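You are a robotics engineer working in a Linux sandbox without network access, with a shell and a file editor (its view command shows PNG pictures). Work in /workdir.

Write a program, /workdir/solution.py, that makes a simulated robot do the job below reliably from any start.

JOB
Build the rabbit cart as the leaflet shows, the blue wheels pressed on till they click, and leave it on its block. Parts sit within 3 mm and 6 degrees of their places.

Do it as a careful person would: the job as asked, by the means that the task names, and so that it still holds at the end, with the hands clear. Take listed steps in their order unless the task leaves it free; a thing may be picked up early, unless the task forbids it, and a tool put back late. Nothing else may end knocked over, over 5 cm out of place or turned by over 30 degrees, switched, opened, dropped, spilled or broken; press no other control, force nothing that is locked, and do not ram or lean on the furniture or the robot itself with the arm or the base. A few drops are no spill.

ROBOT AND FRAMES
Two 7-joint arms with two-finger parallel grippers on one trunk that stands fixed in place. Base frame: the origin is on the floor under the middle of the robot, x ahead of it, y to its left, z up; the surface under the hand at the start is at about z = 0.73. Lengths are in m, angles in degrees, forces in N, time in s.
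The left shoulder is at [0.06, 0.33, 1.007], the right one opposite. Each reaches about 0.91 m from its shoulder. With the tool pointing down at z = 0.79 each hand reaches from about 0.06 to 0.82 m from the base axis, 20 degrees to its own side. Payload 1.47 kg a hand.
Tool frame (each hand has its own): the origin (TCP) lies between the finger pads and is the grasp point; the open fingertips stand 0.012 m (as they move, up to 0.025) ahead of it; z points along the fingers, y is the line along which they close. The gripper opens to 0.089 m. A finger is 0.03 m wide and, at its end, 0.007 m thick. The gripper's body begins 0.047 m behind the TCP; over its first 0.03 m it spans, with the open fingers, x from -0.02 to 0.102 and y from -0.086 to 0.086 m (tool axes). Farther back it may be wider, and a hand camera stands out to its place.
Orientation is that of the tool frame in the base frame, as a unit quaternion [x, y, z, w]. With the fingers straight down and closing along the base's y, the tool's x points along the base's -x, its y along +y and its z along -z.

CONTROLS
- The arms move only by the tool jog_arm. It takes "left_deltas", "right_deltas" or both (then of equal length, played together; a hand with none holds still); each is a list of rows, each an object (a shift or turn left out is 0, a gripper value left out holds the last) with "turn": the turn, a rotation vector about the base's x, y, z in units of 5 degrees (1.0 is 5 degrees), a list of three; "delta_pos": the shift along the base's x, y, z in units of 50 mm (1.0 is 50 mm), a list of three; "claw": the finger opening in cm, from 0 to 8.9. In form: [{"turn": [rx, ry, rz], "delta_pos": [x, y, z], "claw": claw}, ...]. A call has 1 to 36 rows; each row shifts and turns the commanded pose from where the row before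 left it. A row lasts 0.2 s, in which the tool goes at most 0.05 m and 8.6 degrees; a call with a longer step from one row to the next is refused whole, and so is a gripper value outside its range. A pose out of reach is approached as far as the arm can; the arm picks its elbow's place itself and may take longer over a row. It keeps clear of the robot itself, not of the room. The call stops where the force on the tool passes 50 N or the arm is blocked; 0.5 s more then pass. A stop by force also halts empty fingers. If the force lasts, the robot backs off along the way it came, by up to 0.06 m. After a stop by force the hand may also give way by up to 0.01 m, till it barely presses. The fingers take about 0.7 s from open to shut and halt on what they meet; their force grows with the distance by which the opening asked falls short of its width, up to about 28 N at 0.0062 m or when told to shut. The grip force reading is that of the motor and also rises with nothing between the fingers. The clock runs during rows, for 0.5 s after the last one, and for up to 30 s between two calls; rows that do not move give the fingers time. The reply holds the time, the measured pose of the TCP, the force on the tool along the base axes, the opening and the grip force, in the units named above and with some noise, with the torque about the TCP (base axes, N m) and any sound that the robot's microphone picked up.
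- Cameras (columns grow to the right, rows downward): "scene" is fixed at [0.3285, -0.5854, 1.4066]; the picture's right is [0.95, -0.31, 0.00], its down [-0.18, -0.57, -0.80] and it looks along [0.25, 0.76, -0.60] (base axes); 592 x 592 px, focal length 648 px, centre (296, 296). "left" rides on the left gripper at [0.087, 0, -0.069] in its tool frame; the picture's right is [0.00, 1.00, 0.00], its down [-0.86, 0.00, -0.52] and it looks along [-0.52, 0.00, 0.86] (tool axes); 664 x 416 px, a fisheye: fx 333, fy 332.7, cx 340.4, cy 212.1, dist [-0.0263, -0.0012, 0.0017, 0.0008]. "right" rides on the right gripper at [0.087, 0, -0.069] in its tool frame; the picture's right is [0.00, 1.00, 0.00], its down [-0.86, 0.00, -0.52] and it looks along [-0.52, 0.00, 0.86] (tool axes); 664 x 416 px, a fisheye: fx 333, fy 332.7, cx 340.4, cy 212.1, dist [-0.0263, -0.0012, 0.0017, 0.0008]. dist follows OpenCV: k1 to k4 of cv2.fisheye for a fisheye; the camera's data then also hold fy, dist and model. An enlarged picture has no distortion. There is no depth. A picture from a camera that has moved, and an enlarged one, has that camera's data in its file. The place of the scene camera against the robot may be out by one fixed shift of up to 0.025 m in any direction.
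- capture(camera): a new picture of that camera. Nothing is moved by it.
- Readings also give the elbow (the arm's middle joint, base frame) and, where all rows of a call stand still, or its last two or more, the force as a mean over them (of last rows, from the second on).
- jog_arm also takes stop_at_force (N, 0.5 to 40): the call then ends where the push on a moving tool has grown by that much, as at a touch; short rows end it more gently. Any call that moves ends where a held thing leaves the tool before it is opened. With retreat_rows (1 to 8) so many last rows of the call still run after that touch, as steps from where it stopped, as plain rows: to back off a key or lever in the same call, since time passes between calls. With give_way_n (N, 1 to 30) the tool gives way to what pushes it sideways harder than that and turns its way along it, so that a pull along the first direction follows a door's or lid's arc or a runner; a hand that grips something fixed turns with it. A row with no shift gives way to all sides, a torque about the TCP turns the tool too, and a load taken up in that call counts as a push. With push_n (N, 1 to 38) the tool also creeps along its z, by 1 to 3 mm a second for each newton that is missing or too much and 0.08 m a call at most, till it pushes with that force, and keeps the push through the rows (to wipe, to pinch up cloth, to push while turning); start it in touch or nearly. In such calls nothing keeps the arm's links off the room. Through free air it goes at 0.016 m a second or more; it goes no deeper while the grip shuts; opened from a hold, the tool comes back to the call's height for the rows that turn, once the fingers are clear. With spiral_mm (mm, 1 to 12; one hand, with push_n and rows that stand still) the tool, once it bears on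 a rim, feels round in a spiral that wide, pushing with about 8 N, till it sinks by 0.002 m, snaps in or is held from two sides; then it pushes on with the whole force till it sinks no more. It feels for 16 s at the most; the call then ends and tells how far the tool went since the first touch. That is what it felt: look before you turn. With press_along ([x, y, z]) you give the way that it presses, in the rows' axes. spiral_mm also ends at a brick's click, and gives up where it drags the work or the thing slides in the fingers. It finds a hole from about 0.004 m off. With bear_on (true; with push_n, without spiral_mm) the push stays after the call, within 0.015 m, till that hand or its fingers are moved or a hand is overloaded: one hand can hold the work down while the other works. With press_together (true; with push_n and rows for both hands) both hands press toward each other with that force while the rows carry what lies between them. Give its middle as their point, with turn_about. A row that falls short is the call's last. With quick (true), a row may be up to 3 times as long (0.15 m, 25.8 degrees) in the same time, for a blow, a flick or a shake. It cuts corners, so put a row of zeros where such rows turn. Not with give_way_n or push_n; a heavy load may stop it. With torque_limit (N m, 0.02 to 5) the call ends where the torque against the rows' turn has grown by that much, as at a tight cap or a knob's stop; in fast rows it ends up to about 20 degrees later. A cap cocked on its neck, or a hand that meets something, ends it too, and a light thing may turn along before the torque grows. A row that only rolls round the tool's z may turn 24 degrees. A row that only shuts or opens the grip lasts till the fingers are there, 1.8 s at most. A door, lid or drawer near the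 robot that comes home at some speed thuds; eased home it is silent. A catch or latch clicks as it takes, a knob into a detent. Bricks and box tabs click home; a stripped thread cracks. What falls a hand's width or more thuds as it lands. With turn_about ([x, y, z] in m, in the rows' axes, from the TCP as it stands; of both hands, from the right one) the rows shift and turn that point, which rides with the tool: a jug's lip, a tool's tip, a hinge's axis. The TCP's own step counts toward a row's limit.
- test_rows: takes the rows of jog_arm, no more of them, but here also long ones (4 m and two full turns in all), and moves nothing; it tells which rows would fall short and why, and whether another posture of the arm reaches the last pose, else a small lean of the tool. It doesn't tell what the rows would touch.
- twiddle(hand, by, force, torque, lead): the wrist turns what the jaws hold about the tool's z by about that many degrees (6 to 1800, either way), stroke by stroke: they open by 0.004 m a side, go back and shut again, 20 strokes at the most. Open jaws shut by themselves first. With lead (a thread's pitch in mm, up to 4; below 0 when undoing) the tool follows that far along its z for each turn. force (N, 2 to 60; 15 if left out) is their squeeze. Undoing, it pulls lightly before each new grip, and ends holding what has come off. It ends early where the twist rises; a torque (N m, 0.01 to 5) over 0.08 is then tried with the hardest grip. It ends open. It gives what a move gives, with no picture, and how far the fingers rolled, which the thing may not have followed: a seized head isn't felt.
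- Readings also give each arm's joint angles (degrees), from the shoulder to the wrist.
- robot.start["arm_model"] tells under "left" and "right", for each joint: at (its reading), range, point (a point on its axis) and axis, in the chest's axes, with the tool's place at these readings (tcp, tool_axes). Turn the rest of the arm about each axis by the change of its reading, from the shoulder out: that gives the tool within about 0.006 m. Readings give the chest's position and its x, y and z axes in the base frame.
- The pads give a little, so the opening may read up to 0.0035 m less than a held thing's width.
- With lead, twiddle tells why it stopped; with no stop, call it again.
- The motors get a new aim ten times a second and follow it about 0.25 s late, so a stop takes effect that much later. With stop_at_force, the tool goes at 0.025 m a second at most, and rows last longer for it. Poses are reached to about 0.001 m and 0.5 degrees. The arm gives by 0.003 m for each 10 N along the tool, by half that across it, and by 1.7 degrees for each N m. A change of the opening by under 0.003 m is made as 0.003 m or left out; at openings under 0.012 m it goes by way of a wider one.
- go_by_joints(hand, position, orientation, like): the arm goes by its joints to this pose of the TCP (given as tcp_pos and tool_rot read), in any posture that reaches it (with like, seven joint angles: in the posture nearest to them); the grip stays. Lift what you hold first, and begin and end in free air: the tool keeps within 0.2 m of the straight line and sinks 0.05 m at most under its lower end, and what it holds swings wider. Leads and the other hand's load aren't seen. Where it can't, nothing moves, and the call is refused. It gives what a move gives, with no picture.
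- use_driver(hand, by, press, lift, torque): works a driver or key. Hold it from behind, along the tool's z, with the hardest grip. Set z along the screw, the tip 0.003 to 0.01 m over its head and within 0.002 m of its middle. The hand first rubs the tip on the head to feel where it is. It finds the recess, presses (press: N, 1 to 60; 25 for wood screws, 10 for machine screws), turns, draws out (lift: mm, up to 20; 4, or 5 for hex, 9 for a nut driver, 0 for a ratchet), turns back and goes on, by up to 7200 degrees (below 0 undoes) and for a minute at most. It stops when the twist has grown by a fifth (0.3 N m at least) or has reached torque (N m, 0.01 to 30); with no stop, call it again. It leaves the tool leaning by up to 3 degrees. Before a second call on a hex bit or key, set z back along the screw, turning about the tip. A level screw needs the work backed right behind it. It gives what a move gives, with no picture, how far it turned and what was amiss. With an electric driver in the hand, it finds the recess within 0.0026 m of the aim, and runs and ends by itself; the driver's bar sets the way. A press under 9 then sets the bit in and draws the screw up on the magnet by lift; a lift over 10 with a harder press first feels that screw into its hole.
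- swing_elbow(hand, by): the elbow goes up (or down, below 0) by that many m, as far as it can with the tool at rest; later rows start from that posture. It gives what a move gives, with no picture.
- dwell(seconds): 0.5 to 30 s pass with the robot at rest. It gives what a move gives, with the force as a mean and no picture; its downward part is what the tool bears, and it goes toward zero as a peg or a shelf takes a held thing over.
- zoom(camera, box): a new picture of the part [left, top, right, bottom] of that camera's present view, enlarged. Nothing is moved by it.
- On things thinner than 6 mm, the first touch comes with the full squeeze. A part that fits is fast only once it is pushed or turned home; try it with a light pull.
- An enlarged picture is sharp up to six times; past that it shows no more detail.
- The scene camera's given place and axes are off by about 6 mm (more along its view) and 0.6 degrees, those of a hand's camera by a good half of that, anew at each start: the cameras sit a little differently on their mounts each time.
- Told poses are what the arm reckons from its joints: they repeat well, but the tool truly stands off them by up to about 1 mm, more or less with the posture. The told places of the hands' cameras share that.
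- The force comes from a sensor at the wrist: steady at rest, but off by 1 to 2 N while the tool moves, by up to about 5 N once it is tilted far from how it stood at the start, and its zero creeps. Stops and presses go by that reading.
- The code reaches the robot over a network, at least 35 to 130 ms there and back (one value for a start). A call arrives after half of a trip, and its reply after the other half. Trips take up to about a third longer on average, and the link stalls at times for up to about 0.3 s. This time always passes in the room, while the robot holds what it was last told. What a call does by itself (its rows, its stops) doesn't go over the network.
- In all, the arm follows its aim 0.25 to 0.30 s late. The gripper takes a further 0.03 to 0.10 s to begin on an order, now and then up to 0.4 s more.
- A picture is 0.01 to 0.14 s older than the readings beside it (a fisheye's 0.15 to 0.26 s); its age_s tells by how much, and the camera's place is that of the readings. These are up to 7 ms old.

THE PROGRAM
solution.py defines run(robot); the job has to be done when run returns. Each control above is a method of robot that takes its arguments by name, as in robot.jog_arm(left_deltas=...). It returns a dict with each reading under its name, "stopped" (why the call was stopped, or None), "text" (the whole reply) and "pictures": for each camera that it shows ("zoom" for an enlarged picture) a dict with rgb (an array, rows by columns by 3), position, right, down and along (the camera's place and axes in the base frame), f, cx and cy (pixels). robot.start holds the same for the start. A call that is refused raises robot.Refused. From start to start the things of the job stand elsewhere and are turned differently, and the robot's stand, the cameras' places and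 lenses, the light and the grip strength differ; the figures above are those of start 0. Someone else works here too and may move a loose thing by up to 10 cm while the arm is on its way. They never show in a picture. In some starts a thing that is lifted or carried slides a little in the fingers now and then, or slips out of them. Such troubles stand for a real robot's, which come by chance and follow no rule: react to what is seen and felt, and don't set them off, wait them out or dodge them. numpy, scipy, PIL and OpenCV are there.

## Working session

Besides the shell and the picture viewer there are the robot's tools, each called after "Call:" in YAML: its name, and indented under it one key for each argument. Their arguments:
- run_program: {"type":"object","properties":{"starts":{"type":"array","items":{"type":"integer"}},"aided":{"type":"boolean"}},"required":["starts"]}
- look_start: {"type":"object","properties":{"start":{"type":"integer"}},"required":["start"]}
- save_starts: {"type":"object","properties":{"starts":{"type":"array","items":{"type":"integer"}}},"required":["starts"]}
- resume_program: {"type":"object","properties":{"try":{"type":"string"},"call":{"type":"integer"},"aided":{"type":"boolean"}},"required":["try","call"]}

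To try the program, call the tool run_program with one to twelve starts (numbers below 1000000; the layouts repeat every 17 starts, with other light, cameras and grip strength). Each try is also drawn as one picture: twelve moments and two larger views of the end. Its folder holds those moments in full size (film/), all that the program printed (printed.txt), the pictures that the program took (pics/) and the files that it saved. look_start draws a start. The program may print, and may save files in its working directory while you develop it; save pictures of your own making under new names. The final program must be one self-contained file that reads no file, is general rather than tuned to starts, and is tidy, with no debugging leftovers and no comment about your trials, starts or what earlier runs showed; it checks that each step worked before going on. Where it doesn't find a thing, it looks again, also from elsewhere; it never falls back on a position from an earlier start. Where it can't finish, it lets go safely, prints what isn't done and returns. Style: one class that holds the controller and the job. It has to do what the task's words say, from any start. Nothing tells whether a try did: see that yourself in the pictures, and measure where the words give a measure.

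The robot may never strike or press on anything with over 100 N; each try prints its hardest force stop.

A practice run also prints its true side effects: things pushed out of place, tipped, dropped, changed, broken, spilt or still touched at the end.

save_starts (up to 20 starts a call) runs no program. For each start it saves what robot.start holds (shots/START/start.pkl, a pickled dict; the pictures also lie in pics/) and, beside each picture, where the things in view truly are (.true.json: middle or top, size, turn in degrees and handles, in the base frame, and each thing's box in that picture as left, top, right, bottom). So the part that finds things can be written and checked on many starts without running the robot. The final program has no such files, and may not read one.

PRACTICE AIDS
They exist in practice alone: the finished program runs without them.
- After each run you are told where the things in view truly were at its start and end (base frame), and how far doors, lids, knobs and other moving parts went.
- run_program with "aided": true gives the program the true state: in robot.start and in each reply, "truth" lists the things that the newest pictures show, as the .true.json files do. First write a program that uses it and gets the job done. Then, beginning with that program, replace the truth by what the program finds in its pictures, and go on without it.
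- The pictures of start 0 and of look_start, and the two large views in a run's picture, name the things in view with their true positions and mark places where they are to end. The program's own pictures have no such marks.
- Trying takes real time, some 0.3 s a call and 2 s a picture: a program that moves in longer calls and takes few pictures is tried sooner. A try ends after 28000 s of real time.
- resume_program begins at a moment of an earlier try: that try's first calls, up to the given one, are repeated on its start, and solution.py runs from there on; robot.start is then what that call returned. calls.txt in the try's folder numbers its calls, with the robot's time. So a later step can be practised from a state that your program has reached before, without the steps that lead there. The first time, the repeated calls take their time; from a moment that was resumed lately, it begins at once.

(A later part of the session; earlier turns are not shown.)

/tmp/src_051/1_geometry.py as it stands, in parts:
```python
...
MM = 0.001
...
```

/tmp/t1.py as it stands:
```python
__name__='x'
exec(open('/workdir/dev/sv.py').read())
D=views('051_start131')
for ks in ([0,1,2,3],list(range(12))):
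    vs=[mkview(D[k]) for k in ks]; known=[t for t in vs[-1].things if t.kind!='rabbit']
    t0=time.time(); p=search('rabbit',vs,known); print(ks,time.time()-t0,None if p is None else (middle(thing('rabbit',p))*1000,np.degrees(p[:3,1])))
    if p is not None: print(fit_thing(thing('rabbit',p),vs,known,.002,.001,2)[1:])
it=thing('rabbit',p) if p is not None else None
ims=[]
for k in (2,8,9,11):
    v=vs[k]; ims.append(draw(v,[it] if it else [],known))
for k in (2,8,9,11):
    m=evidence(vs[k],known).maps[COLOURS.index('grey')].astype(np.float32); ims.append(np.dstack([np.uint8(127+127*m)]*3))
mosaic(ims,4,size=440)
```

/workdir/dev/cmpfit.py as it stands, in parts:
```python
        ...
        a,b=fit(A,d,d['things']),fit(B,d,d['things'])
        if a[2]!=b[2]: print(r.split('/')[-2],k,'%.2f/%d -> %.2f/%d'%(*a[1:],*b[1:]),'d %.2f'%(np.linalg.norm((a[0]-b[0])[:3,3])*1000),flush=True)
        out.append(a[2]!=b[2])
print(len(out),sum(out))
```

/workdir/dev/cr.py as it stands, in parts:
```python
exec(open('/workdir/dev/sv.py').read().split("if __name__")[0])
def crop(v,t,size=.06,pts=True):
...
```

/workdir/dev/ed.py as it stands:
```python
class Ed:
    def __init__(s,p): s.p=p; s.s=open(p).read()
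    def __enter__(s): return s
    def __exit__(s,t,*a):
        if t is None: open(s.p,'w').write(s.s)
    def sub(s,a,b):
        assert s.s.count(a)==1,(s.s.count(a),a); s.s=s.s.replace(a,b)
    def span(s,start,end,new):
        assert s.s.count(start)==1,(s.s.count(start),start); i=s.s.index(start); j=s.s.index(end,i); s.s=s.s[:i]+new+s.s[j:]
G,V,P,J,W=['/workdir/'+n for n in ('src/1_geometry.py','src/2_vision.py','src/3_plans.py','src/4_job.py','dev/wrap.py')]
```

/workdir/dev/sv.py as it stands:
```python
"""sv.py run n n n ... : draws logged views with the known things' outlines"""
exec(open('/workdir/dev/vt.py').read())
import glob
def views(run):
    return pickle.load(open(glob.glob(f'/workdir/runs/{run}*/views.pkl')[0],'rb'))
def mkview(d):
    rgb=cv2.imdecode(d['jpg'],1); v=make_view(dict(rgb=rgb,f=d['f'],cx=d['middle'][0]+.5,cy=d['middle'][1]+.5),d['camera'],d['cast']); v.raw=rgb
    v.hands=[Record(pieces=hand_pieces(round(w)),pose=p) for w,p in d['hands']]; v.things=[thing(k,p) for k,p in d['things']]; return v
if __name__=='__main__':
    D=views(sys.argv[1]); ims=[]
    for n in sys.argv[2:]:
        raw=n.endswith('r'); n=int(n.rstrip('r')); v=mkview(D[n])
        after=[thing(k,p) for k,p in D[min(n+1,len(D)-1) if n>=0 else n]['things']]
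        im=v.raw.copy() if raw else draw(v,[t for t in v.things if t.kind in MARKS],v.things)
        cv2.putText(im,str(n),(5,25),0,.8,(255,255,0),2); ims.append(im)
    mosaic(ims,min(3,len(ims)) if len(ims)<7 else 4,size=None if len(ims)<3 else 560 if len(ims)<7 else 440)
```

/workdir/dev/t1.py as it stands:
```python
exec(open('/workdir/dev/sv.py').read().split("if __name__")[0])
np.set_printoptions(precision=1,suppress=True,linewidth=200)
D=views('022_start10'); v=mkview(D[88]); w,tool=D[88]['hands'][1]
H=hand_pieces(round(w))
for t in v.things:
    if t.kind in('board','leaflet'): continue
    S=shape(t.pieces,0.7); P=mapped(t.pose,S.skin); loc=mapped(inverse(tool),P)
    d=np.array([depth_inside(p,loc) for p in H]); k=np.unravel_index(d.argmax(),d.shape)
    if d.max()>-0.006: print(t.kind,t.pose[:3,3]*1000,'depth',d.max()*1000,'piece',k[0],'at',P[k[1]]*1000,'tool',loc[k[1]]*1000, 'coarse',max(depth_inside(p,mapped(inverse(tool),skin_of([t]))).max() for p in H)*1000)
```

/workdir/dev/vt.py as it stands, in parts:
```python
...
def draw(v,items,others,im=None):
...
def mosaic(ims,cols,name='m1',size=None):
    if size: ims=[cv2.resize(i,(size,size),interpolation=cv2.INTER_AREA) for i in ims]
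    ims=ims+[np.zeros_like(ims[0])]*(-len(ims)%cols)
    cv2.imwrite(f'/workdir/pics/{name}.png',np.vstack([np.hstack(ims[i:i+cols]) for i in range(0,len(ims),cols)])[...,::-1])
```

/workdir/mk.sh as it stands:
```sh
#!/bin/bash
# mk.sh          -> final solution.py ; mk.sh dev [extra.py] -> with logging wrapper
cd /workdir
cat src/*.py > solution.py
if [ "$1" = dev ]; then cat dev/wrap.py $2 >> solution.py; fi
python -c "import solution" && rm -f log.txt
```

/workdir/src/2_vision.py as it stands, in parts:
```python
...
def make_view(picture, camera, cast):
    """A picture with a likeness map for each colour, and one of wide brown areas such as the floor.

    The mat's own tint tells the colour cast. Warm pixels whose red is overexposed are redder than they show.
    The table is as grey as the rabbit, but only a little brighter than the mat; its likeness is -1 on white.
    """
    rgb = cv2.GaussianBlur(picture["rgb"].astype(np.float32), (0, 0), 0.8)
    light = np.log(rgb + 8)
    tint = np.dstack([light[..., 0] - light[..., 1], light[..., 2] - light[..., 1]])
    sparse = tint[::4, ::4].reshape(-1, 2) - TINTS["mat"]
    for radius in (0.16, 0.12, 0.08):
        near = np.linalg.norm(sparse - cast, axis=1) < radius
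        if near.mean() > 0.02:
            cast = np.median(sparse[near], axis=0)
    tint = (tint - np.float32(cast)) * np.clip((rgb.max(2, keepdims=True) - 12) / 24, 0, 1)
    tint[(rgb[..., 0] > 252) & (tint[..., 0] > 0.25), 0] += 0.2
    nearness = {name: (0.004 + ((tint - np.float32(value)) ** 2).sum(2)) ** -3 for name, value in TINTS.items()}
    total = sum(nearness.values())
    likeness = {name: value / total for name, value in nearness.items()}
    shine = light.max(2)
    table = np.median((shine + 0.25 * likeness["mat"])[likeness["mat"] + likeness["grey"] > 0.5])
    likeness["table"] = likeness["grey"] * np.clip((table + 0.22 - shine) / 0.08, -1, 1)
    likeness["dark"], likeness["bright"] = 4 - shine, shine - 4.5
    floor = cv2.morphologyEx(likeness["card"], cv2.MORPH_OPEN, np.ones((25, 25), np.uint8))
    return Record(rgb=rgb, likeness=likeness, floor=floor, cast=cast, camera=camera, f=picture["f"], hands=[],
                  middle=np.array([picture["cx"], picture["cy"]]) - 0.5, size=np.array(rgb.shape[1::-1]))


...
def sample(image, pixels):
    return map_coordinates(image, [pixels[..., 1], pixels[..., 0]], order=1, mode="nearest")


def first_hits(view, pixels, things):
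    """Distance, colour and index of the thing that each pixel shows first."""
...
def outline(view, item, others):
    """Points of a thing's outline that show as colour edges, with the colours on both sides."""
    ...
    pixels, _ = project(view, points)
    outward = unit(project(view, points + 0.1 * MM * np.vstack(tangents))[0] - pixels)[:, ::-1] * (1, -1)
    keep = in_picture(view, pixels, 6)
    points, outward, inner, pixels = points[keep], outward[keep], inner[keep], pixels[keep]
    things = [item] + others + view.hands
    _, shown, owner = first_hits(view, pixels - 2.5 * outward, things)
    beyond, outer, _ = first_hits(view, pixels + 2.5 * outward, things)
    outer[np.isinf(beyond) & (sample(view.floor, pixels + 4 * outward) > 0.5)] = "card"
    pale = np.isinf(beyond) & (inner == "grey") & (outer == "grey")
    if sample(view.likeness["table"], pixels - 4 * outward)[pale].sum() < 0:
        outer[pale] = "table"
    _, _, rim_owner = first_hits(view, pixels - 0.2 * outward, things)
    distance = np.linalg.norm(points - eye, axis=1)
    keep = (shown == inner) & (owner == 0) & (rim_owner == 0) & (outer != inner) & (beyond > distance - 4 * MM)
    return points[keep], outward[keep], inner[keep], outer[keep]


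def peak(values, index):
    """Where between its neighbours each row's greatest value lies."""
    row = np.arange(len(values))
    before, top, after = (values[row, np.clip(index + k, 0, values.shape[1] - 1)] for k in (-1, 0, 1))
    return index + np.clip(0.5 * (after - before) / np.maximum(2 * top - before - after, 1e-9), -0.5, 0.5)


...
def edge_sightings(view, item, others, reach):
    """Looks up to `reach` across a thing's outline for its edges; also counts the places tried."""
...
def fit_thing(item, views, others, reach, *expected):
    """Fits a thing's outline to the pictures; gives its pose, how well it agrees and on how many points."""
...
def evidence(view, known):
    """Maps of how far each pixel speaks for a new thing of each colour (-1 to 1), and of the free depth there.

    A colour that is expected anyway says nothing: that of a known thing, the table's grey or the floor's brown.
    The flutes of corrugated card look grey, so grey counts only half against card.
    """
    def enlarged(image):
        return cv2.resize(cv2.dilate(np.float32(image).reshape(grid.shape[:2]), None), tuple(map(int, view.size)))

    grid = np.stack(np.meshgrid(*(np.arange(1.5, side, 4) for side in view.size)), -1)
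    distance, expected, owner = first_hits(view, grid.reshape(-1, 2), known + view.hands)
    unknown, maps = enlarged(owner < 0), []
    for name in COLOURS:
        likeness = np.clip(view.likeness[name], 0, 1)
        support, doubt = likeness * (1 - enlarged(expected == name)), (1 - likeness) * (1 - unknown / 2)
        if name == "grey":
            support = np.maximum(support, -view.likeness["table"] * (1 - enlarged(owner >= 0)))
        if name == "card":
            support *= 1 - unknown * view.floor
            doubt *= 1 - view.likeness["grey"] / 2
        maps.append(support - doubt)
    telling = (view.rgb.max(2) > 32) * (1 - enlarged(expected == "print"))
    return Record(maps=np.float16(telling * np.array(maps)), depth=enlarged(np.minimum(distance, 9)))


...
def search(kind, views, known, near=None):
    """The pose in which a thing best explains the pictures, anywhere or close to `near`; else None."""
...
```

```bash
cd /workdir; grep -v "fit \(axle\|wheel\|body\)\|park\|=travel .*330\|=settle\|^        [a-z]" runs/052_start131/log.txt | sed -E 's/ +/ /g; s/\[ /[/g' | cut -c1-190 | head -150
```

```text
 897.3 make_safe
 902.1 =claw left 14 14.0 0.0s
 908.3 =claw right 14 14.3 0.0s
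 909.6 look#0 left f316 located [0.1 -0.2 -0.2]
 912.3 look#1 left f316 located [0.1 -0. -0.7]
 917.3 look#2 right f316 located [0.2 0.4 -0.3]
 920.0 look#3 right f319 located [-0.1 -0.2 0.1]
 923.7 fit carrot agree 0.97/62 d [0.1 0.1 0.1] [0.2 0.1 0. ]
 923.7 fit carrot agree 0.69/65 d [-0.1 -0.1 -0.1] [-0.1 0. 0. ]
 923.7 fit carrot agree 0.69/65 d [-0.1 -0.1 -0. ] [-0.1 0.1 0.2]
 923.7 fit rabbit agree 0.02/234 d [-0.1 -0. 0. ] [0.1 0.1 0.1]
 923.7 fit rabbit agree 0.02/221 d [-3.1 -1.9 0.7] [-0.6 1.9 0.3]
 923.7 fit rabbit agree 0.02/234 d [-0.1 -0. 0. ] [0.1 0.1 0.1]
 923.7 fit rabbit agree 0.02/221 d [-3.1 -1.9 0.7] [-0.6 1.9 0.3]
 923.7 search rabbit None 7.1s
 936.7 look#4 left f286 located [0.1 0. -0.3]
 940.9 look#5 left f343 located [1.2 0.3 0.6]
 945.4 look#6 left f344 located [-1.1 -0.6 -0.1]
 948.7 look#7 left f387 located [-0.1 0.2 0.3]
 955.5 look#8 right f285 located [-0.2 0.1 -0.1]
 959.7 look#9 right f344 located [0.1 -0.2 0.2]
 964.2 look#10 right f340 located [0.2 0.3 -0. ]
 967.5 look#11 right f383 located [0.1 0.1 -0. ]
 971.7 search rabbit rabbit [-121.8 -306.2 -7.1] z[57.3 -0.7 -0.2] x[0.7 54. 19.1] 23.5s
 971.7 =survey 
 971.7 fit_part the rabbit
 971.7 choose the rabbit
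 971.7 =direct_plan None None goal None 1.0s
 971.7 =detour_plan right plan rabbit (1, -1, 230) cost 14.1 pad [-47.7 -21.5 76. ] tool [-34.1 -322.9 16.2] (h16 l10,40) -> (h5 l-7,-50) goal rabbit [20. -120.9 -0. ] z[0. 0. 57.3] x[0. 57.
 971.7 pick plan rabbit (1, -1, 230) cost 14.1 pad [-47.7 -21.5 76. ] tool [-34.1 -322.9 16.2] (h16 l10,40) -> (h5 l-7,-50)
1005.4 =claw right 31.62144999773445 31.2 0.0s
1010.5 =travel right [-34.1 -322.9 61.2](h16 l10,40) e [-1. 0.1 -1.1] [0.2 0.1 0.3] F [-0.7 0.4 0.2] 0.1s
1010.5 look#12 right f554 located [-0.4 -0.4 -0.2]
1010.5 fit rabbit agree 0.48/332 d [0. 0.1 0.1] [0.4 0. 0.1]
1010.5 fit rabbit agree 0.48/332 d [0. 0.1 0.1] [0.4 0. 0.1]
1010.5 search rabbit near None 2.6s
1010.5 !! pick the rabbit is not where it was expected
1010.5 !! choose the rabbit is not where it was expected
1010.5 !! fit_part the rabbit is not where it was expected
1010.5 make_safe
1021.2 =claw right 14 14.3 0.0s
1022.5 look#13 left f315 located [-0.3 -0.1 -0.1]
1025.2 look#14 left f317 located [0.2 -0.2 -0.3]
1030.2 look#15 right f318 located [0.3 0.2 0.3]
1032.8 look#16 right f316 located [-0. 0.3 -0.1]
1036.5 fit carrot agree 0.95/62 d [-0. -0.1 -0. ] [-0.1 0. -0. ]
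1036.5 fit carrot agree 0.78/63 d [-0.1 0.1 0.1] [0.1 0.2 0. ]
1036.5 fit rabbit agree 0.57/243 d [-0.1 -0. -0. ] [-0. 0.1 -0. ]
1036.5 fit rabbit agree 0.56/243 d [-0.2 -0. -0.1] [-0.1 0.1 -0. ]
1036.5 =survey 
1036.5 fit_part the rabbit
1036.5 choose the rabbit
1036.5 =direct_plan None None goal None 0.2s
1036.5 =detour_plan right plan rabbit (9, -1, 250) cost 13.2 pad [-28.8 52.7 36.7] tool [-56.4 -321.1 13.7] (h-57 l36,11) -> (h-6 l4,-70) goal rabbit [20. -216.2 6.7] z[0. 43.9 36.8] x[0. 36
1036.5 pick plan rabbit (9, -1, 250) cost 13.2 pad [-28.8 52.7 36.7] tool [-56.4 -321.1 13.7] (h-57 l36,11) -> (h-6 l4,-70)
1074.5 =claw right 61.78977173657791 61.9 0.0s
1080.6 =travel right [-56.4 -321.1 58.7](h-57 l36,11) e [-0.7 0.7 1.2] [0.4 -0.2 0.2] F [-0.5 0.4 0.2] 0.1s
1080.6 look#17 right f463 located [-0.9 -0.3 -0.4]
1080.6 fit rabbit agree 0.41/379 d [0.3 0.2 0.3] [0.5 0. 0.2]
1080.6 fit rabbit agree 0.42/379 d [0.2 0.2 0.2] [0.6 0. 0.2]
1080.6 search rabbit near None 2.1s
1080.6 !! pick the rabbit is not where it was expected
1080.6 !! choose the rabbit is not where it was expected
1080.6 !! fit_part the rabbit is not where it was expected
1080.6 make_safe
1092.0 =claw right 14 13.5 0.0s
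1093.2 look#18 left f316 located [-0.2 0.2 0.3]
1095.9 look#19 left f318 located [-0. 0.2 -0.4]
1100.8 look#20 right f317 located [0.8 -0. 0.3]
1103.5 look#21 right f317 located [0. 0.1 0.2]
1107.2 fit carrot agree 0.94/62 d [-0. -0. 0.] [0. -0. 0.]
1107.2 fit carrot agree 0.76/62 d [0.1 -0.1 0. ] [-0.1 -0. -0. ]
1107.2 fit rabbit agree 0.54/211 d [-0. -0.2 0.1] [-0.2 0.2 0.1]
1107.2 fit rabbit agree 0.56/250 d [-0.1 -0.1 -0.1] [0.1 0.1 0. ]
1107.2 =survey 
1107.2 fit_part the rabbit
1107.2 choose the rabbit
1107.2 =direct_plan None None goal None 0.2s
1107.2 =detour_plan right plan rabbit (9, 1, 130) cost 15.0 pad [20.8 -52.7 50.6] tool [-51.9 -328.6 11.6] (h125 l53,23) -> (h176 l6,-50) goal rabbit [20. -216.2 6.7] z[0. 43.9 36.8] x[0. 36
1107.2 pick plan rabbit (9, 1, 130) cost 15.0 pad [20.8 -52.7 50.6] tool [-51.9 -328.6 11.6] (h125 l53,23) -> (h176 l6,-50)
1145.4 =claw right 61.78977173657791 61.1 0.0s
1148.5 =travel right [-51.9 -328.6 56.6](h125 l53,23) e [0.1 0.9 0. ] [0.1 -0. -0.2] F [-0.6 0.1 0.1] 0.0s
1148.5 look#22 right f566 located [-0.1 0.2 -0.1]
1148.5 fit rabbit agree 0.80/467 d [0.2 0.2 0.3] [-0. -0.3 -0. ]
1153.7 =feel True e [0.1 -0.6 -0.7] [0.1 -0.1 -0.2] F [-0.4 0.4 0.3] 0.0s
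1156.8 =claw right 0 52.8 0.0s
1156.8 lift
1158.5 check_hold
1160.2 !! check_hold the rabbit slipped out of the fingers
1160.2 !! lift the rabbit slipped out of the fingers
1160.2 !! choose the rabbit slipped out of the fingers
1160.2 !! fit_part the rabbit slipped out of the fingers
1160.2 make_safe
1165.4 =claw right 14 14.0 0.0s
1166.6 look#23 left f315 located [0.1 0.1 0.5]
1169.3 look#24 left f316 located [0. -0.4 -0.5]
1174.3 look#25 right f318 located [0. -0.4 0.1]
1177.0 look#26 right f318 located [0.2 0.2 0.1]
1180.8 fit carrot agree 0.95/62 d [0.1 -0. -0. ] [0.1 -0.1 0. ]
1180.8 fit carrot agree 0.75/65 d [0.1 0.2 0. ] [0.1 -0.1 0. ]
1180.8 fit rabbit agree 0.12/113 d [0.9 1.2 0.2] [-0.3 0.4 -1.5]
1180.8 fit rabbit agree 0.22/220 d [3.5 2.4 -5.2] [-2.2 -4.2 2.7]
1180.8 fit rabbit agree 0.12/113 d [0.9 1.2 0.2] [-0.3 0.4 -1.5]
1180.8 fit rabbit agree 0.22/220 d [3.5 2.4 -5.2] [-2.2 -4.2 2.7]
1180.8 search rabbit rabbit [-123.9 -298.9 -5.6] z[57.3 -0.3 -0.5] x[0.5 52.8 22.2] 8.0s
1180.8 =survey 
1180.8 fit_part the rabbit
1180.8 choose the rabbit
1180.8 =direct_plan None None goal None 0.2s
1180.8 =detour_plan right plan rabbit (1, -1, 250) cost 14.9 pad [-61.8 -21.5 51.5] tool [-45.6 -317.7 15.6] (h13 l19,20) -> (h7 l-4,-70) goal rabbit [20. -120.9 -0. ] z[0. 0. 57.3] x[0. 57.
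1180.8 pick plan rabbit (1, -1, 250) cost 14.9 pad [-61.8 -21.5 51.5] tool [-45.6 -317.7 15.6] (h13 l19,20) -> (h7 l-4,-70)
1214.7 =claw right 31.62144999773445 32.0 0.0s
1219.4 =travel right [-45.6 -317.7 60.6](h13 l19,20) e [-0.8 -0.7 0.8] [-0.1 0.1 -0.2] F [-0.7 0.1 0.1] 0.1s
1219.4 look#27 right f603 located [-0.4 -0.3 -0.2]
1219.4 fit rabbit agree 0.68/400 d [0.2 0.3 0.2] [0.4 -0.3 -0.1]
1224.4 =feel True e [-0.6 0.2 -0.6] [-0.1 0.1 -0.2] F [-0.6 0. 0.1] 0.0s
1227.6 =claw right 0 22.1 0.0s
1227.6 lift
1229.6 set_down [20. -120.9 -0. ](h90 l0,0)
1241.1 =feel True e [-0.6 0.5 0.5] [-0.2 0. 0.2] F [-0.5 0.3 0.4] 0.0s
1241.1 =travel right [-6.8 -129.4 93.7](h6 l-5,-70) e [-0.6 0.5 0.5] [-0.2 0. 0.2] F [-0.5 0.3 0.4] 0.3s
1241.1 look#28 right f504 located [-0.2 -0.4 0.3]
1241.1 fit rabbit agree 0.85/232 d [-1.7 -0.5 -0.8] [-0.7 1.6 -0.3]
1244.7 =feel True e [0.1 -0.4 0.3] [-0.2 -0.3 0.2] F [0.1 -0.1 2.3] 0.0s
1244.7 let_go
1246.0 =claw right 31.1 30.7 0.0s
1248.2 look#29 right f527 located [0. 0. -0.2]
1248.2 fit rabbit agree 0.84/182 d [0. 0.3 0. ] [0.3 0.3 -0.2]
1261.7 =claw right 14 14.0 0.0s
1261.7 =direct_plan right plan rabbit (0, -1, 200) cost 0.4 pad [-17.7 0. 57.5] tool [20.5 -124.4 60.6] (h90 l20,-0) -> (h0 l-0,-20) goal rabbit [15.4 -0.1 49.7] z[-0. 0. 57.3] x[57.3 0. 0. 
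1264.8 =travel left [15.4 160.1 110. ](h-90 l-60,-0) e [-0.4 0.9 -0.4] [-0. 0.4 -0.2] F [-0.5 -1.1 0.1] 0.1s
1264.8 pick plan rabbit (0, -1, 200) cost 0.4 pad [-17.7 0. 57.5] tool [20.5 -124.4 60.6] (h90 l20,-0) -> (h0 l-0,-20)
1266.1 =claw right 24.0 23.900000000000002 0.0s
1271.7 =feel True e [-0.4 -0.4 0.6] [0.1 0.1 -0.1] F [-0.5 0.1 0.5] 0.0s
1271.7 =travel right [20.5 -124.4 105.6](h90 l20,-0) e [-0.4 -0.4 0.6] [0.1 0.1 -0.1] F [-0.5 0.1 0.5] 0.1s
1271.7 look#30 right f531 located [0.6 0.6 0.1]
1271.7 fit rabbit agree 0.98/272 d [0.7 -0.5 0.1] [-0.6 -0.4 0.6]
1277.0 =feel True e [0.6 0.3 -0.6] [0.1 0.2 -0.1] F [-0.9 0.2 0.4] 0.0s
1279.5 =claw right 0 4.7 0.0s
1279.5 insert the rabbit ('left', 'right')
1279.5 lift
1290.0 =feel True e [0.1 0. -0.5] [-0.1 -0.2 -0. ] F [-0.8 0.2 0.7] 0.0s
1290.0 =travel right [12.6 -0.5 175.4](h-1 l0,-21) e [0.1 0. -0.5] [-0.1 -0.2 -0. ] F [-0.8 0.2 0.7] 0.2s
1290.0 look#31 left f533 located [-0.1 0.5 0.9]
1290.0 look#32 right f374 located [-0.4 -0.3 -0.2]
1290.0 fit rabbit agree 0.75/241 d [0.5 0.1 -0.5] [0.3 -0.6 -0.3]
1290.0 =watch_entry {'gap': 64.8, 'miss': 0.6, 'angle': 0.94} grip [-18.2 -0.2 57.4] [19.7 -0.2 -53.8] body [45.2 -0.1 -0.2] z[-0. 0. 57.3] x[57.3 0.1 0. ] 1.5s
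1295.0 =feel True e [-0.1 -0.5 0.5] [-0.1 -0. 0.2] F [-0.7 0.1 0.4] 0.0s
1297.5 look#33 left f573 located [0. 0. 0.]
1297.5 look#34 right f336 located [0.1 -0.2 0. ]
```

```bash
cd /workdir; cat > /tmp/t2.py <<'E'
__name__='x'
exec(open('/workdir/dev/sv.py').read())
D=views('052_start131'); ims=[]; im2=[]
for k in (12,17,27):
    v=mkview(D[k]); it=[t for t in v.things if t.kind=='rabbit'][0]; o=[t for t in v.things if t is not it]
    it.pose,a,n=fit_thing(it,[v],o,.002,.001,2); 
    P,ow,inn,out=outline(v,it,o); seen,_=edge_sightings(v,it,o,.0007)
    good=seen[abs((seen[:,:3]*seen[:,3:6]).sum(1)-seen[:,6])<2*seen[:,7]+.00015,:3]
    ok=cKDTree(good).query(P)[0]<1e-7
    print(k,'%.2f'%a,n,{(i,j):'%d/%d'%(ok[(inn==i)&(out==j)].sum(),((inn==i)&(out==j)).sum()) for i,j in set(zip(map(str,inn),map(str,out)))})
    ims.append(draw(v,[it],o)); im2.append(np.dstack([np.uint8(127-127*v.likeness['table'])]*3))
mosaic(ims+im2,3,size=600)
E
python /tmp/t2.py; grep -A14 "fit_part the second carrot" runs/052_start131/log.txt | cut -c1-150 | tail -3;  grep -A40 "insert the second carrot" runs/052_start131/log.txt | grep -v "fit body\|look" | sed -E 's/ +/ /g' | cut -c1-170 | head -24
```

```text
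12 0.48 332 {('grey', 'red'): '0/2', ('card', 'grey'): '27/78', ('grey', 'table'): '39/105', ('grey', 'mat'): '8/8', ('grey', 'card'): '56/105', ('card', 'mat'): '6/10', ('red', 'grey'): '23/23'}
17 0.41 379 {('grey', 'red'): '0/3', ('card', 'grey'): '7/105', ('grey', 'mat'): '30/31', ('grey', 'card'): '77/196', ('card', 'mat'): '0/1', ('red', 'grey'): '43/43'}
27 0.68 400 {('card', 'grey'): '23/76', ('grey', 'table'): '126/134', ('grey', 'mat'): '17/19', ('grey', 'card'): '58/117', ('card', 'mat'): '18/23', ('red', 'grey'): '31/31'}
1329.7   =claw right 0 17.7 0.0s
1329.7  insert the second carrot ('left', 'right')
1329.7   lift
1329.7 insert the second carrot ('left', 'right')
1329.7 lift
1334.7 check_hold
1336.3 =check_hold 12.7 0.0s
1342.8 =feel True e [ 0. -0.3 0.4] [-0.2 0.2 0. ] F [-0.5 0.3 0.3] 0.0s
1342.8 =travel right [ 78.3 -23.5 161.6](h60 l26,-14) e [ 0. -0.3 0.4] [-0.2 0.2 0. ] F [-0.5 0.3 0.3] 0.2s
1342.8 fit carrot agree 0.20/127 d [ 0.3 0.8 -0.2] [ 0.9 -0.4 -0. ]
1342.8 fit carrot agree 0.24/123 d [-0.1 0.9 0.4] [-0.4 0.4 -0. ]
1342.8 search carrot near carrot [ 82.5 -16. 76.6] z[ 0.5 0.6 57.3] x 2.9s
1342.8 =watch_entry {'gap': 30.68, 'miss': 1.24, 'angle': 0.7} grip [-34.8 0.4 78.6] [ 28.9 -0.6 -49.5] body [45. 0.2 -0. ] z[ 0. 0. 57.3] x[57.3 -0.1 -0. ] 5.0s
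1349.3 =feel True e [ 0.3 0.7 -0.1] [ 0.1 0.1 -0. ] F [-0.8 0.2 0.4] 0.0s
1350.5 =settle e [ 0.2 -0.5 -0.2] [ 0.1 0.1 -0. ] F [-0.6 0.2 0.4] 0.0s
1350.5 fit carrot agree 0.93/134 d [ 0.1 -0.1 0.2] [-0. -0. -0.]
1350.5 =watch_entry {'gap': 27.81, 'miss': 0.39, 'angle': 0.16} grip [-34.7 0.5 78.4] [ 29. -0.6 -49.4] body [45.1 0.2 -0.1] z[ 0. 0.1 57.3] x[57.3 -0.1 -0. ] 1.3s
1350.5 =line_up 28 {'gap': 27.81, 'miss': 0.39, 'angle': 0.16} 1.3s
1354.5 =feel True e [ 0.1 0.4 -0.3] [0. 0. 0.] F [-0.9 0.3 0.3] 0.0s
1354.5 fit carrot agree 0.89/71 d [ 0.1 0.2 -0.3] [ 0.3 -0. -0. ]
1354.5 =watch_entry {'gap': 1.72, 'miss': 0.34, 'angle': 0.35} grip [-34.7 0.5 78.7] [ 28.7 -0.5 -49.6] body [45.1 0.2 -0.1] z[ 0. 0.1 57.3] x[57.3 -0.2 -0. ] 1.4s
1354.5 let_go
1357.4 =claw right 21.7 22.1 0.0s
1359.5 fit carrot agree 0.98/113 d [ 0.3 -0.3 -1.7] [-0.4 -0.1 -0. ]
1359.5 make_safe
1359.5 park left
1363.7 =travel left [-50. 330. 180.](h-90 l-50,-0) e [-0.5 0.8 0.6] [-0. -0.1 0.1] F [-0.5 -1. -0.1] 0.0s
```

View /workdir/pics/m1.png

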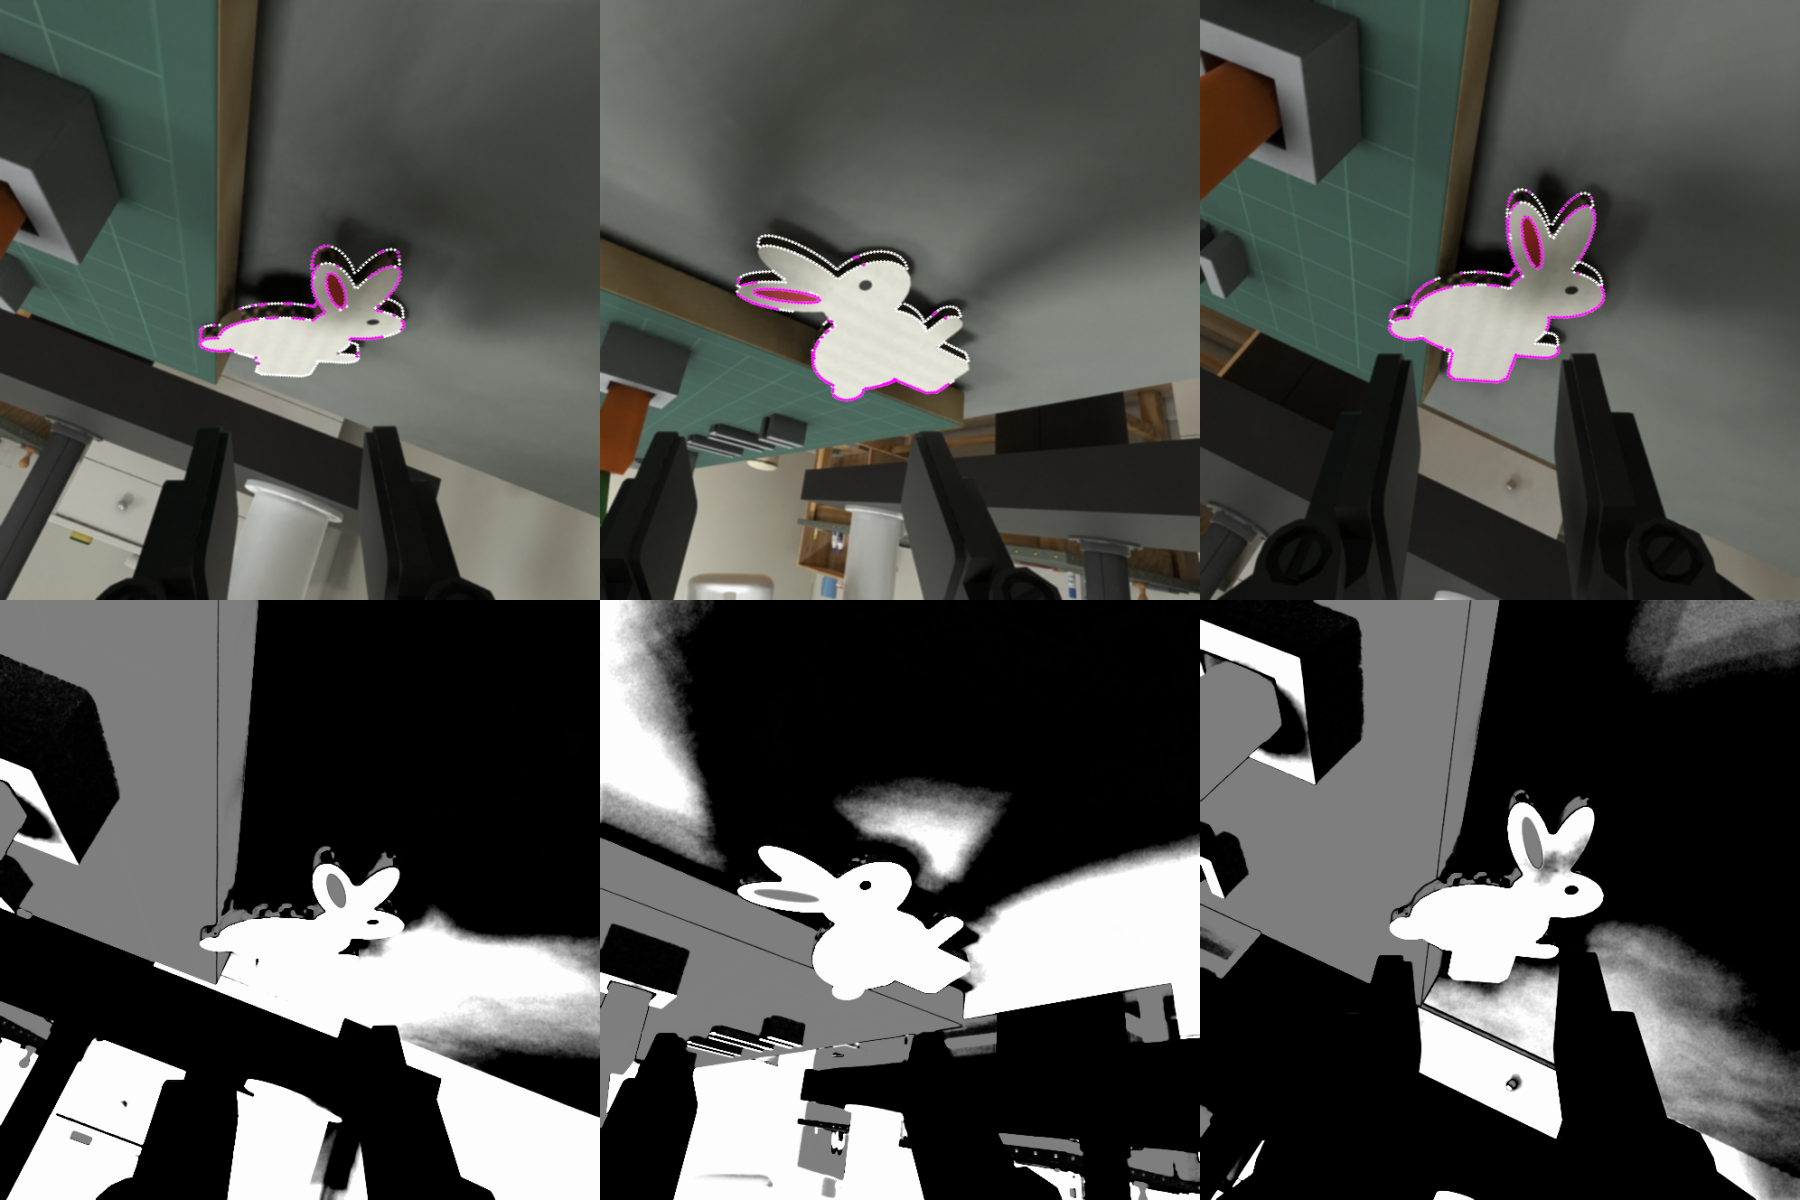

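```bash
cd /workdir; python - <<'E'
exec(open('/workdir/dev/ed.py').read())
with Ed(V) as e:
    e.sub('''    The table is as grey as the rabbit, but only a little brighter than the mat; its likeness is -1 on white.
''','''    The rabbit is as grey as the table, but brighter: "dull" is above 0 on the table and below 0 on white.
''')
    e.sub('''likeness["table"] = likeness["grey"] * np.clip((table + 0.22 - shine) / 0.08, -1, 1)''',
          '''likeness["dull"] = likeness["grey"] * np.clip((table + 0.22 - shine) / 0.25, -3, 1)''')
    e.span('''    pale = np.isinf(beyond)''','''

def peak''','''    _, _, rim_owner = first_hits(view, pixels - 0.2 * outward, things)
    distance = np.linalg.norm(points - eye, axis=1)
    keep = (shown == inner) & (owner == 0) & (rim_owner == 0) & (beyond > distance - 4 * MM)
    face = keep & (inner == "grey") & ((outer == "card") | np.isinf(beyond))
    if sample(view.likeness["dull"], pixels - 4 * outward)[face].sum() < 0:
        outer[face] = "dull"
    keep &= outer != inner
    return points[keep], outward[keep], inner[keep], outer[keep]
''')
    e.sub('''            support = np.maximum(support, -view.likeness["table"] * (1 - enlarged(owner >= 0)))
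''','''            support += np.clip(-3 * view.likeness["dull"], 0, 1) * (1 - enlarged(owner >= 0))
''')
E
sed -i "s/likeness\['table'\]/likeness['dull'].clip(-1,1)/" /tmp/t2.py; python /tmp/t2.py; python /tmp/t1.py;  timeout 500 python dev/cmpfit.py /tmp/src_051 /workdir/src | tail -1; sed -i 's/if a\[2\]!=b\[2\]: print/if abs(a[1]-b[1])>1e-6: print/; s/out.append(a\[2\]!=b\[2\])/out.append(abs(a[1]-b[1])>1e-6)/' dev/cmpfit.py; timeout 400 python dev/cmpfit.py /tmp/src_051 /workdir/src > /tmp/cmp.txt; python - <<'E'
import re,numpy as np
R=[(l.strip(),*map(float,re.search(r'([\d.]+)/\d+ -> ([\d.]+)/\d+ d ([\d.]+)',l).groups())) for l in open('/tmp/cmp.txt') if '->' in l]
d=np.array([r[2]-r[1] for r in R]); print(len(R),d.mean(),np.percentile(d,[0,10,50,90,100]),np.percentile([r[3] for r in R],[50,90,100]))
for r in sorted(R,key=lambda r:r[2]-r[1])[:6]: print(r[0])
for r in sorted(R,key=lambda r:-r[3])[:6]: print(r[0])
E
```

```text
12 0.81 332 {('red', 'grey'): '23/23', ('grey', 'red'): '0/2', ('grey', 'dull'): '206/210', ('card', 'mat'): '6/11', ('card', 'grey'): '27/78', ('grey', 'mat'): '8/8'}
17 0.75 433 {('red', 'grey'): '43/43', ('grey', 'red'): '0/3', ('grey', 'dull'): '244/250', ('card', 'mat'): '0/1', ('card', 'grey'): '7/105', ('grey', 'mat'): '30/31'}
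27 0.82 400 {('red', 'grey'): '31/31', ('grey', 'dull'): '240/251', ('card', 'mat'): '18/23', ('card', 'grey'): '21/76', ('grey', 'mat'): '17/19'}
[0, 1, 2, 3] 7.7567667961120605 (array([ -75.45, -305.97,   -7.11]), array([  0.22, -18.8 ,  54.12]))
(np.float64(0.6710526315789473), 228)
[0, 1, 2, 3, 4, 5, 6, 7, 8, 9, 10, 11] 23.008024215698242 (array([ -75.38, -305.9 ,   -6.97]), array([  0.02, -19.18,  53.99]))
(np.float64(0.6933534743202417), 662)
191 11
16 0.08187499999999998 [0.   0.   0.05 0.18 0.25] [0.03  0.285 2.36 ]
039_start5 93 0.83/585 -> 0.83/586 d 0.01
050_start131 9 0.81/580 -> 0.81/579 d 0.02
050_start131 10 0.78/506 -> 0.78/506 d 0.01
039_start2 98 0.81/442 -> 0.82/530 d 0.32
043_start131 73 0.84/564 -> 0.85/564 d 0.01
039_start2 103 0.81/401 -> 0.83/589 d 0.02
040_start107 53 0.36/347 -> 0.61/338 d 2.36
039_start2 98 0.81/442 -> 0.82/530 d 0.32
039_start2 108 0.79/385 -> 0.85/541 d 0.25
039_start5 109 0.63/484 -> 0.76/481 d 0.19
039_start5 90 0.55/319 -> 0.75/368 d 0.15
039_start5 104 0.74/481 -> 0.88/483 d 0.08
```

```bash
cd /workdir; timeout 570 python dev/reg.py /workdir/src 0 1 rabbit > /tmp/reg.txt 2>&1; awk '{print $6}' /tmp/reg.txt | sort | uniq -c; grep -v " ok " /tmp/reg.txt; ./mk.sh dev; cp -r src /tmp/src_053
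```

```text
      1 DIFF
     61 ok
039_start5 1162.7 rabbit glob 4 DIFF 5.1 9s
```

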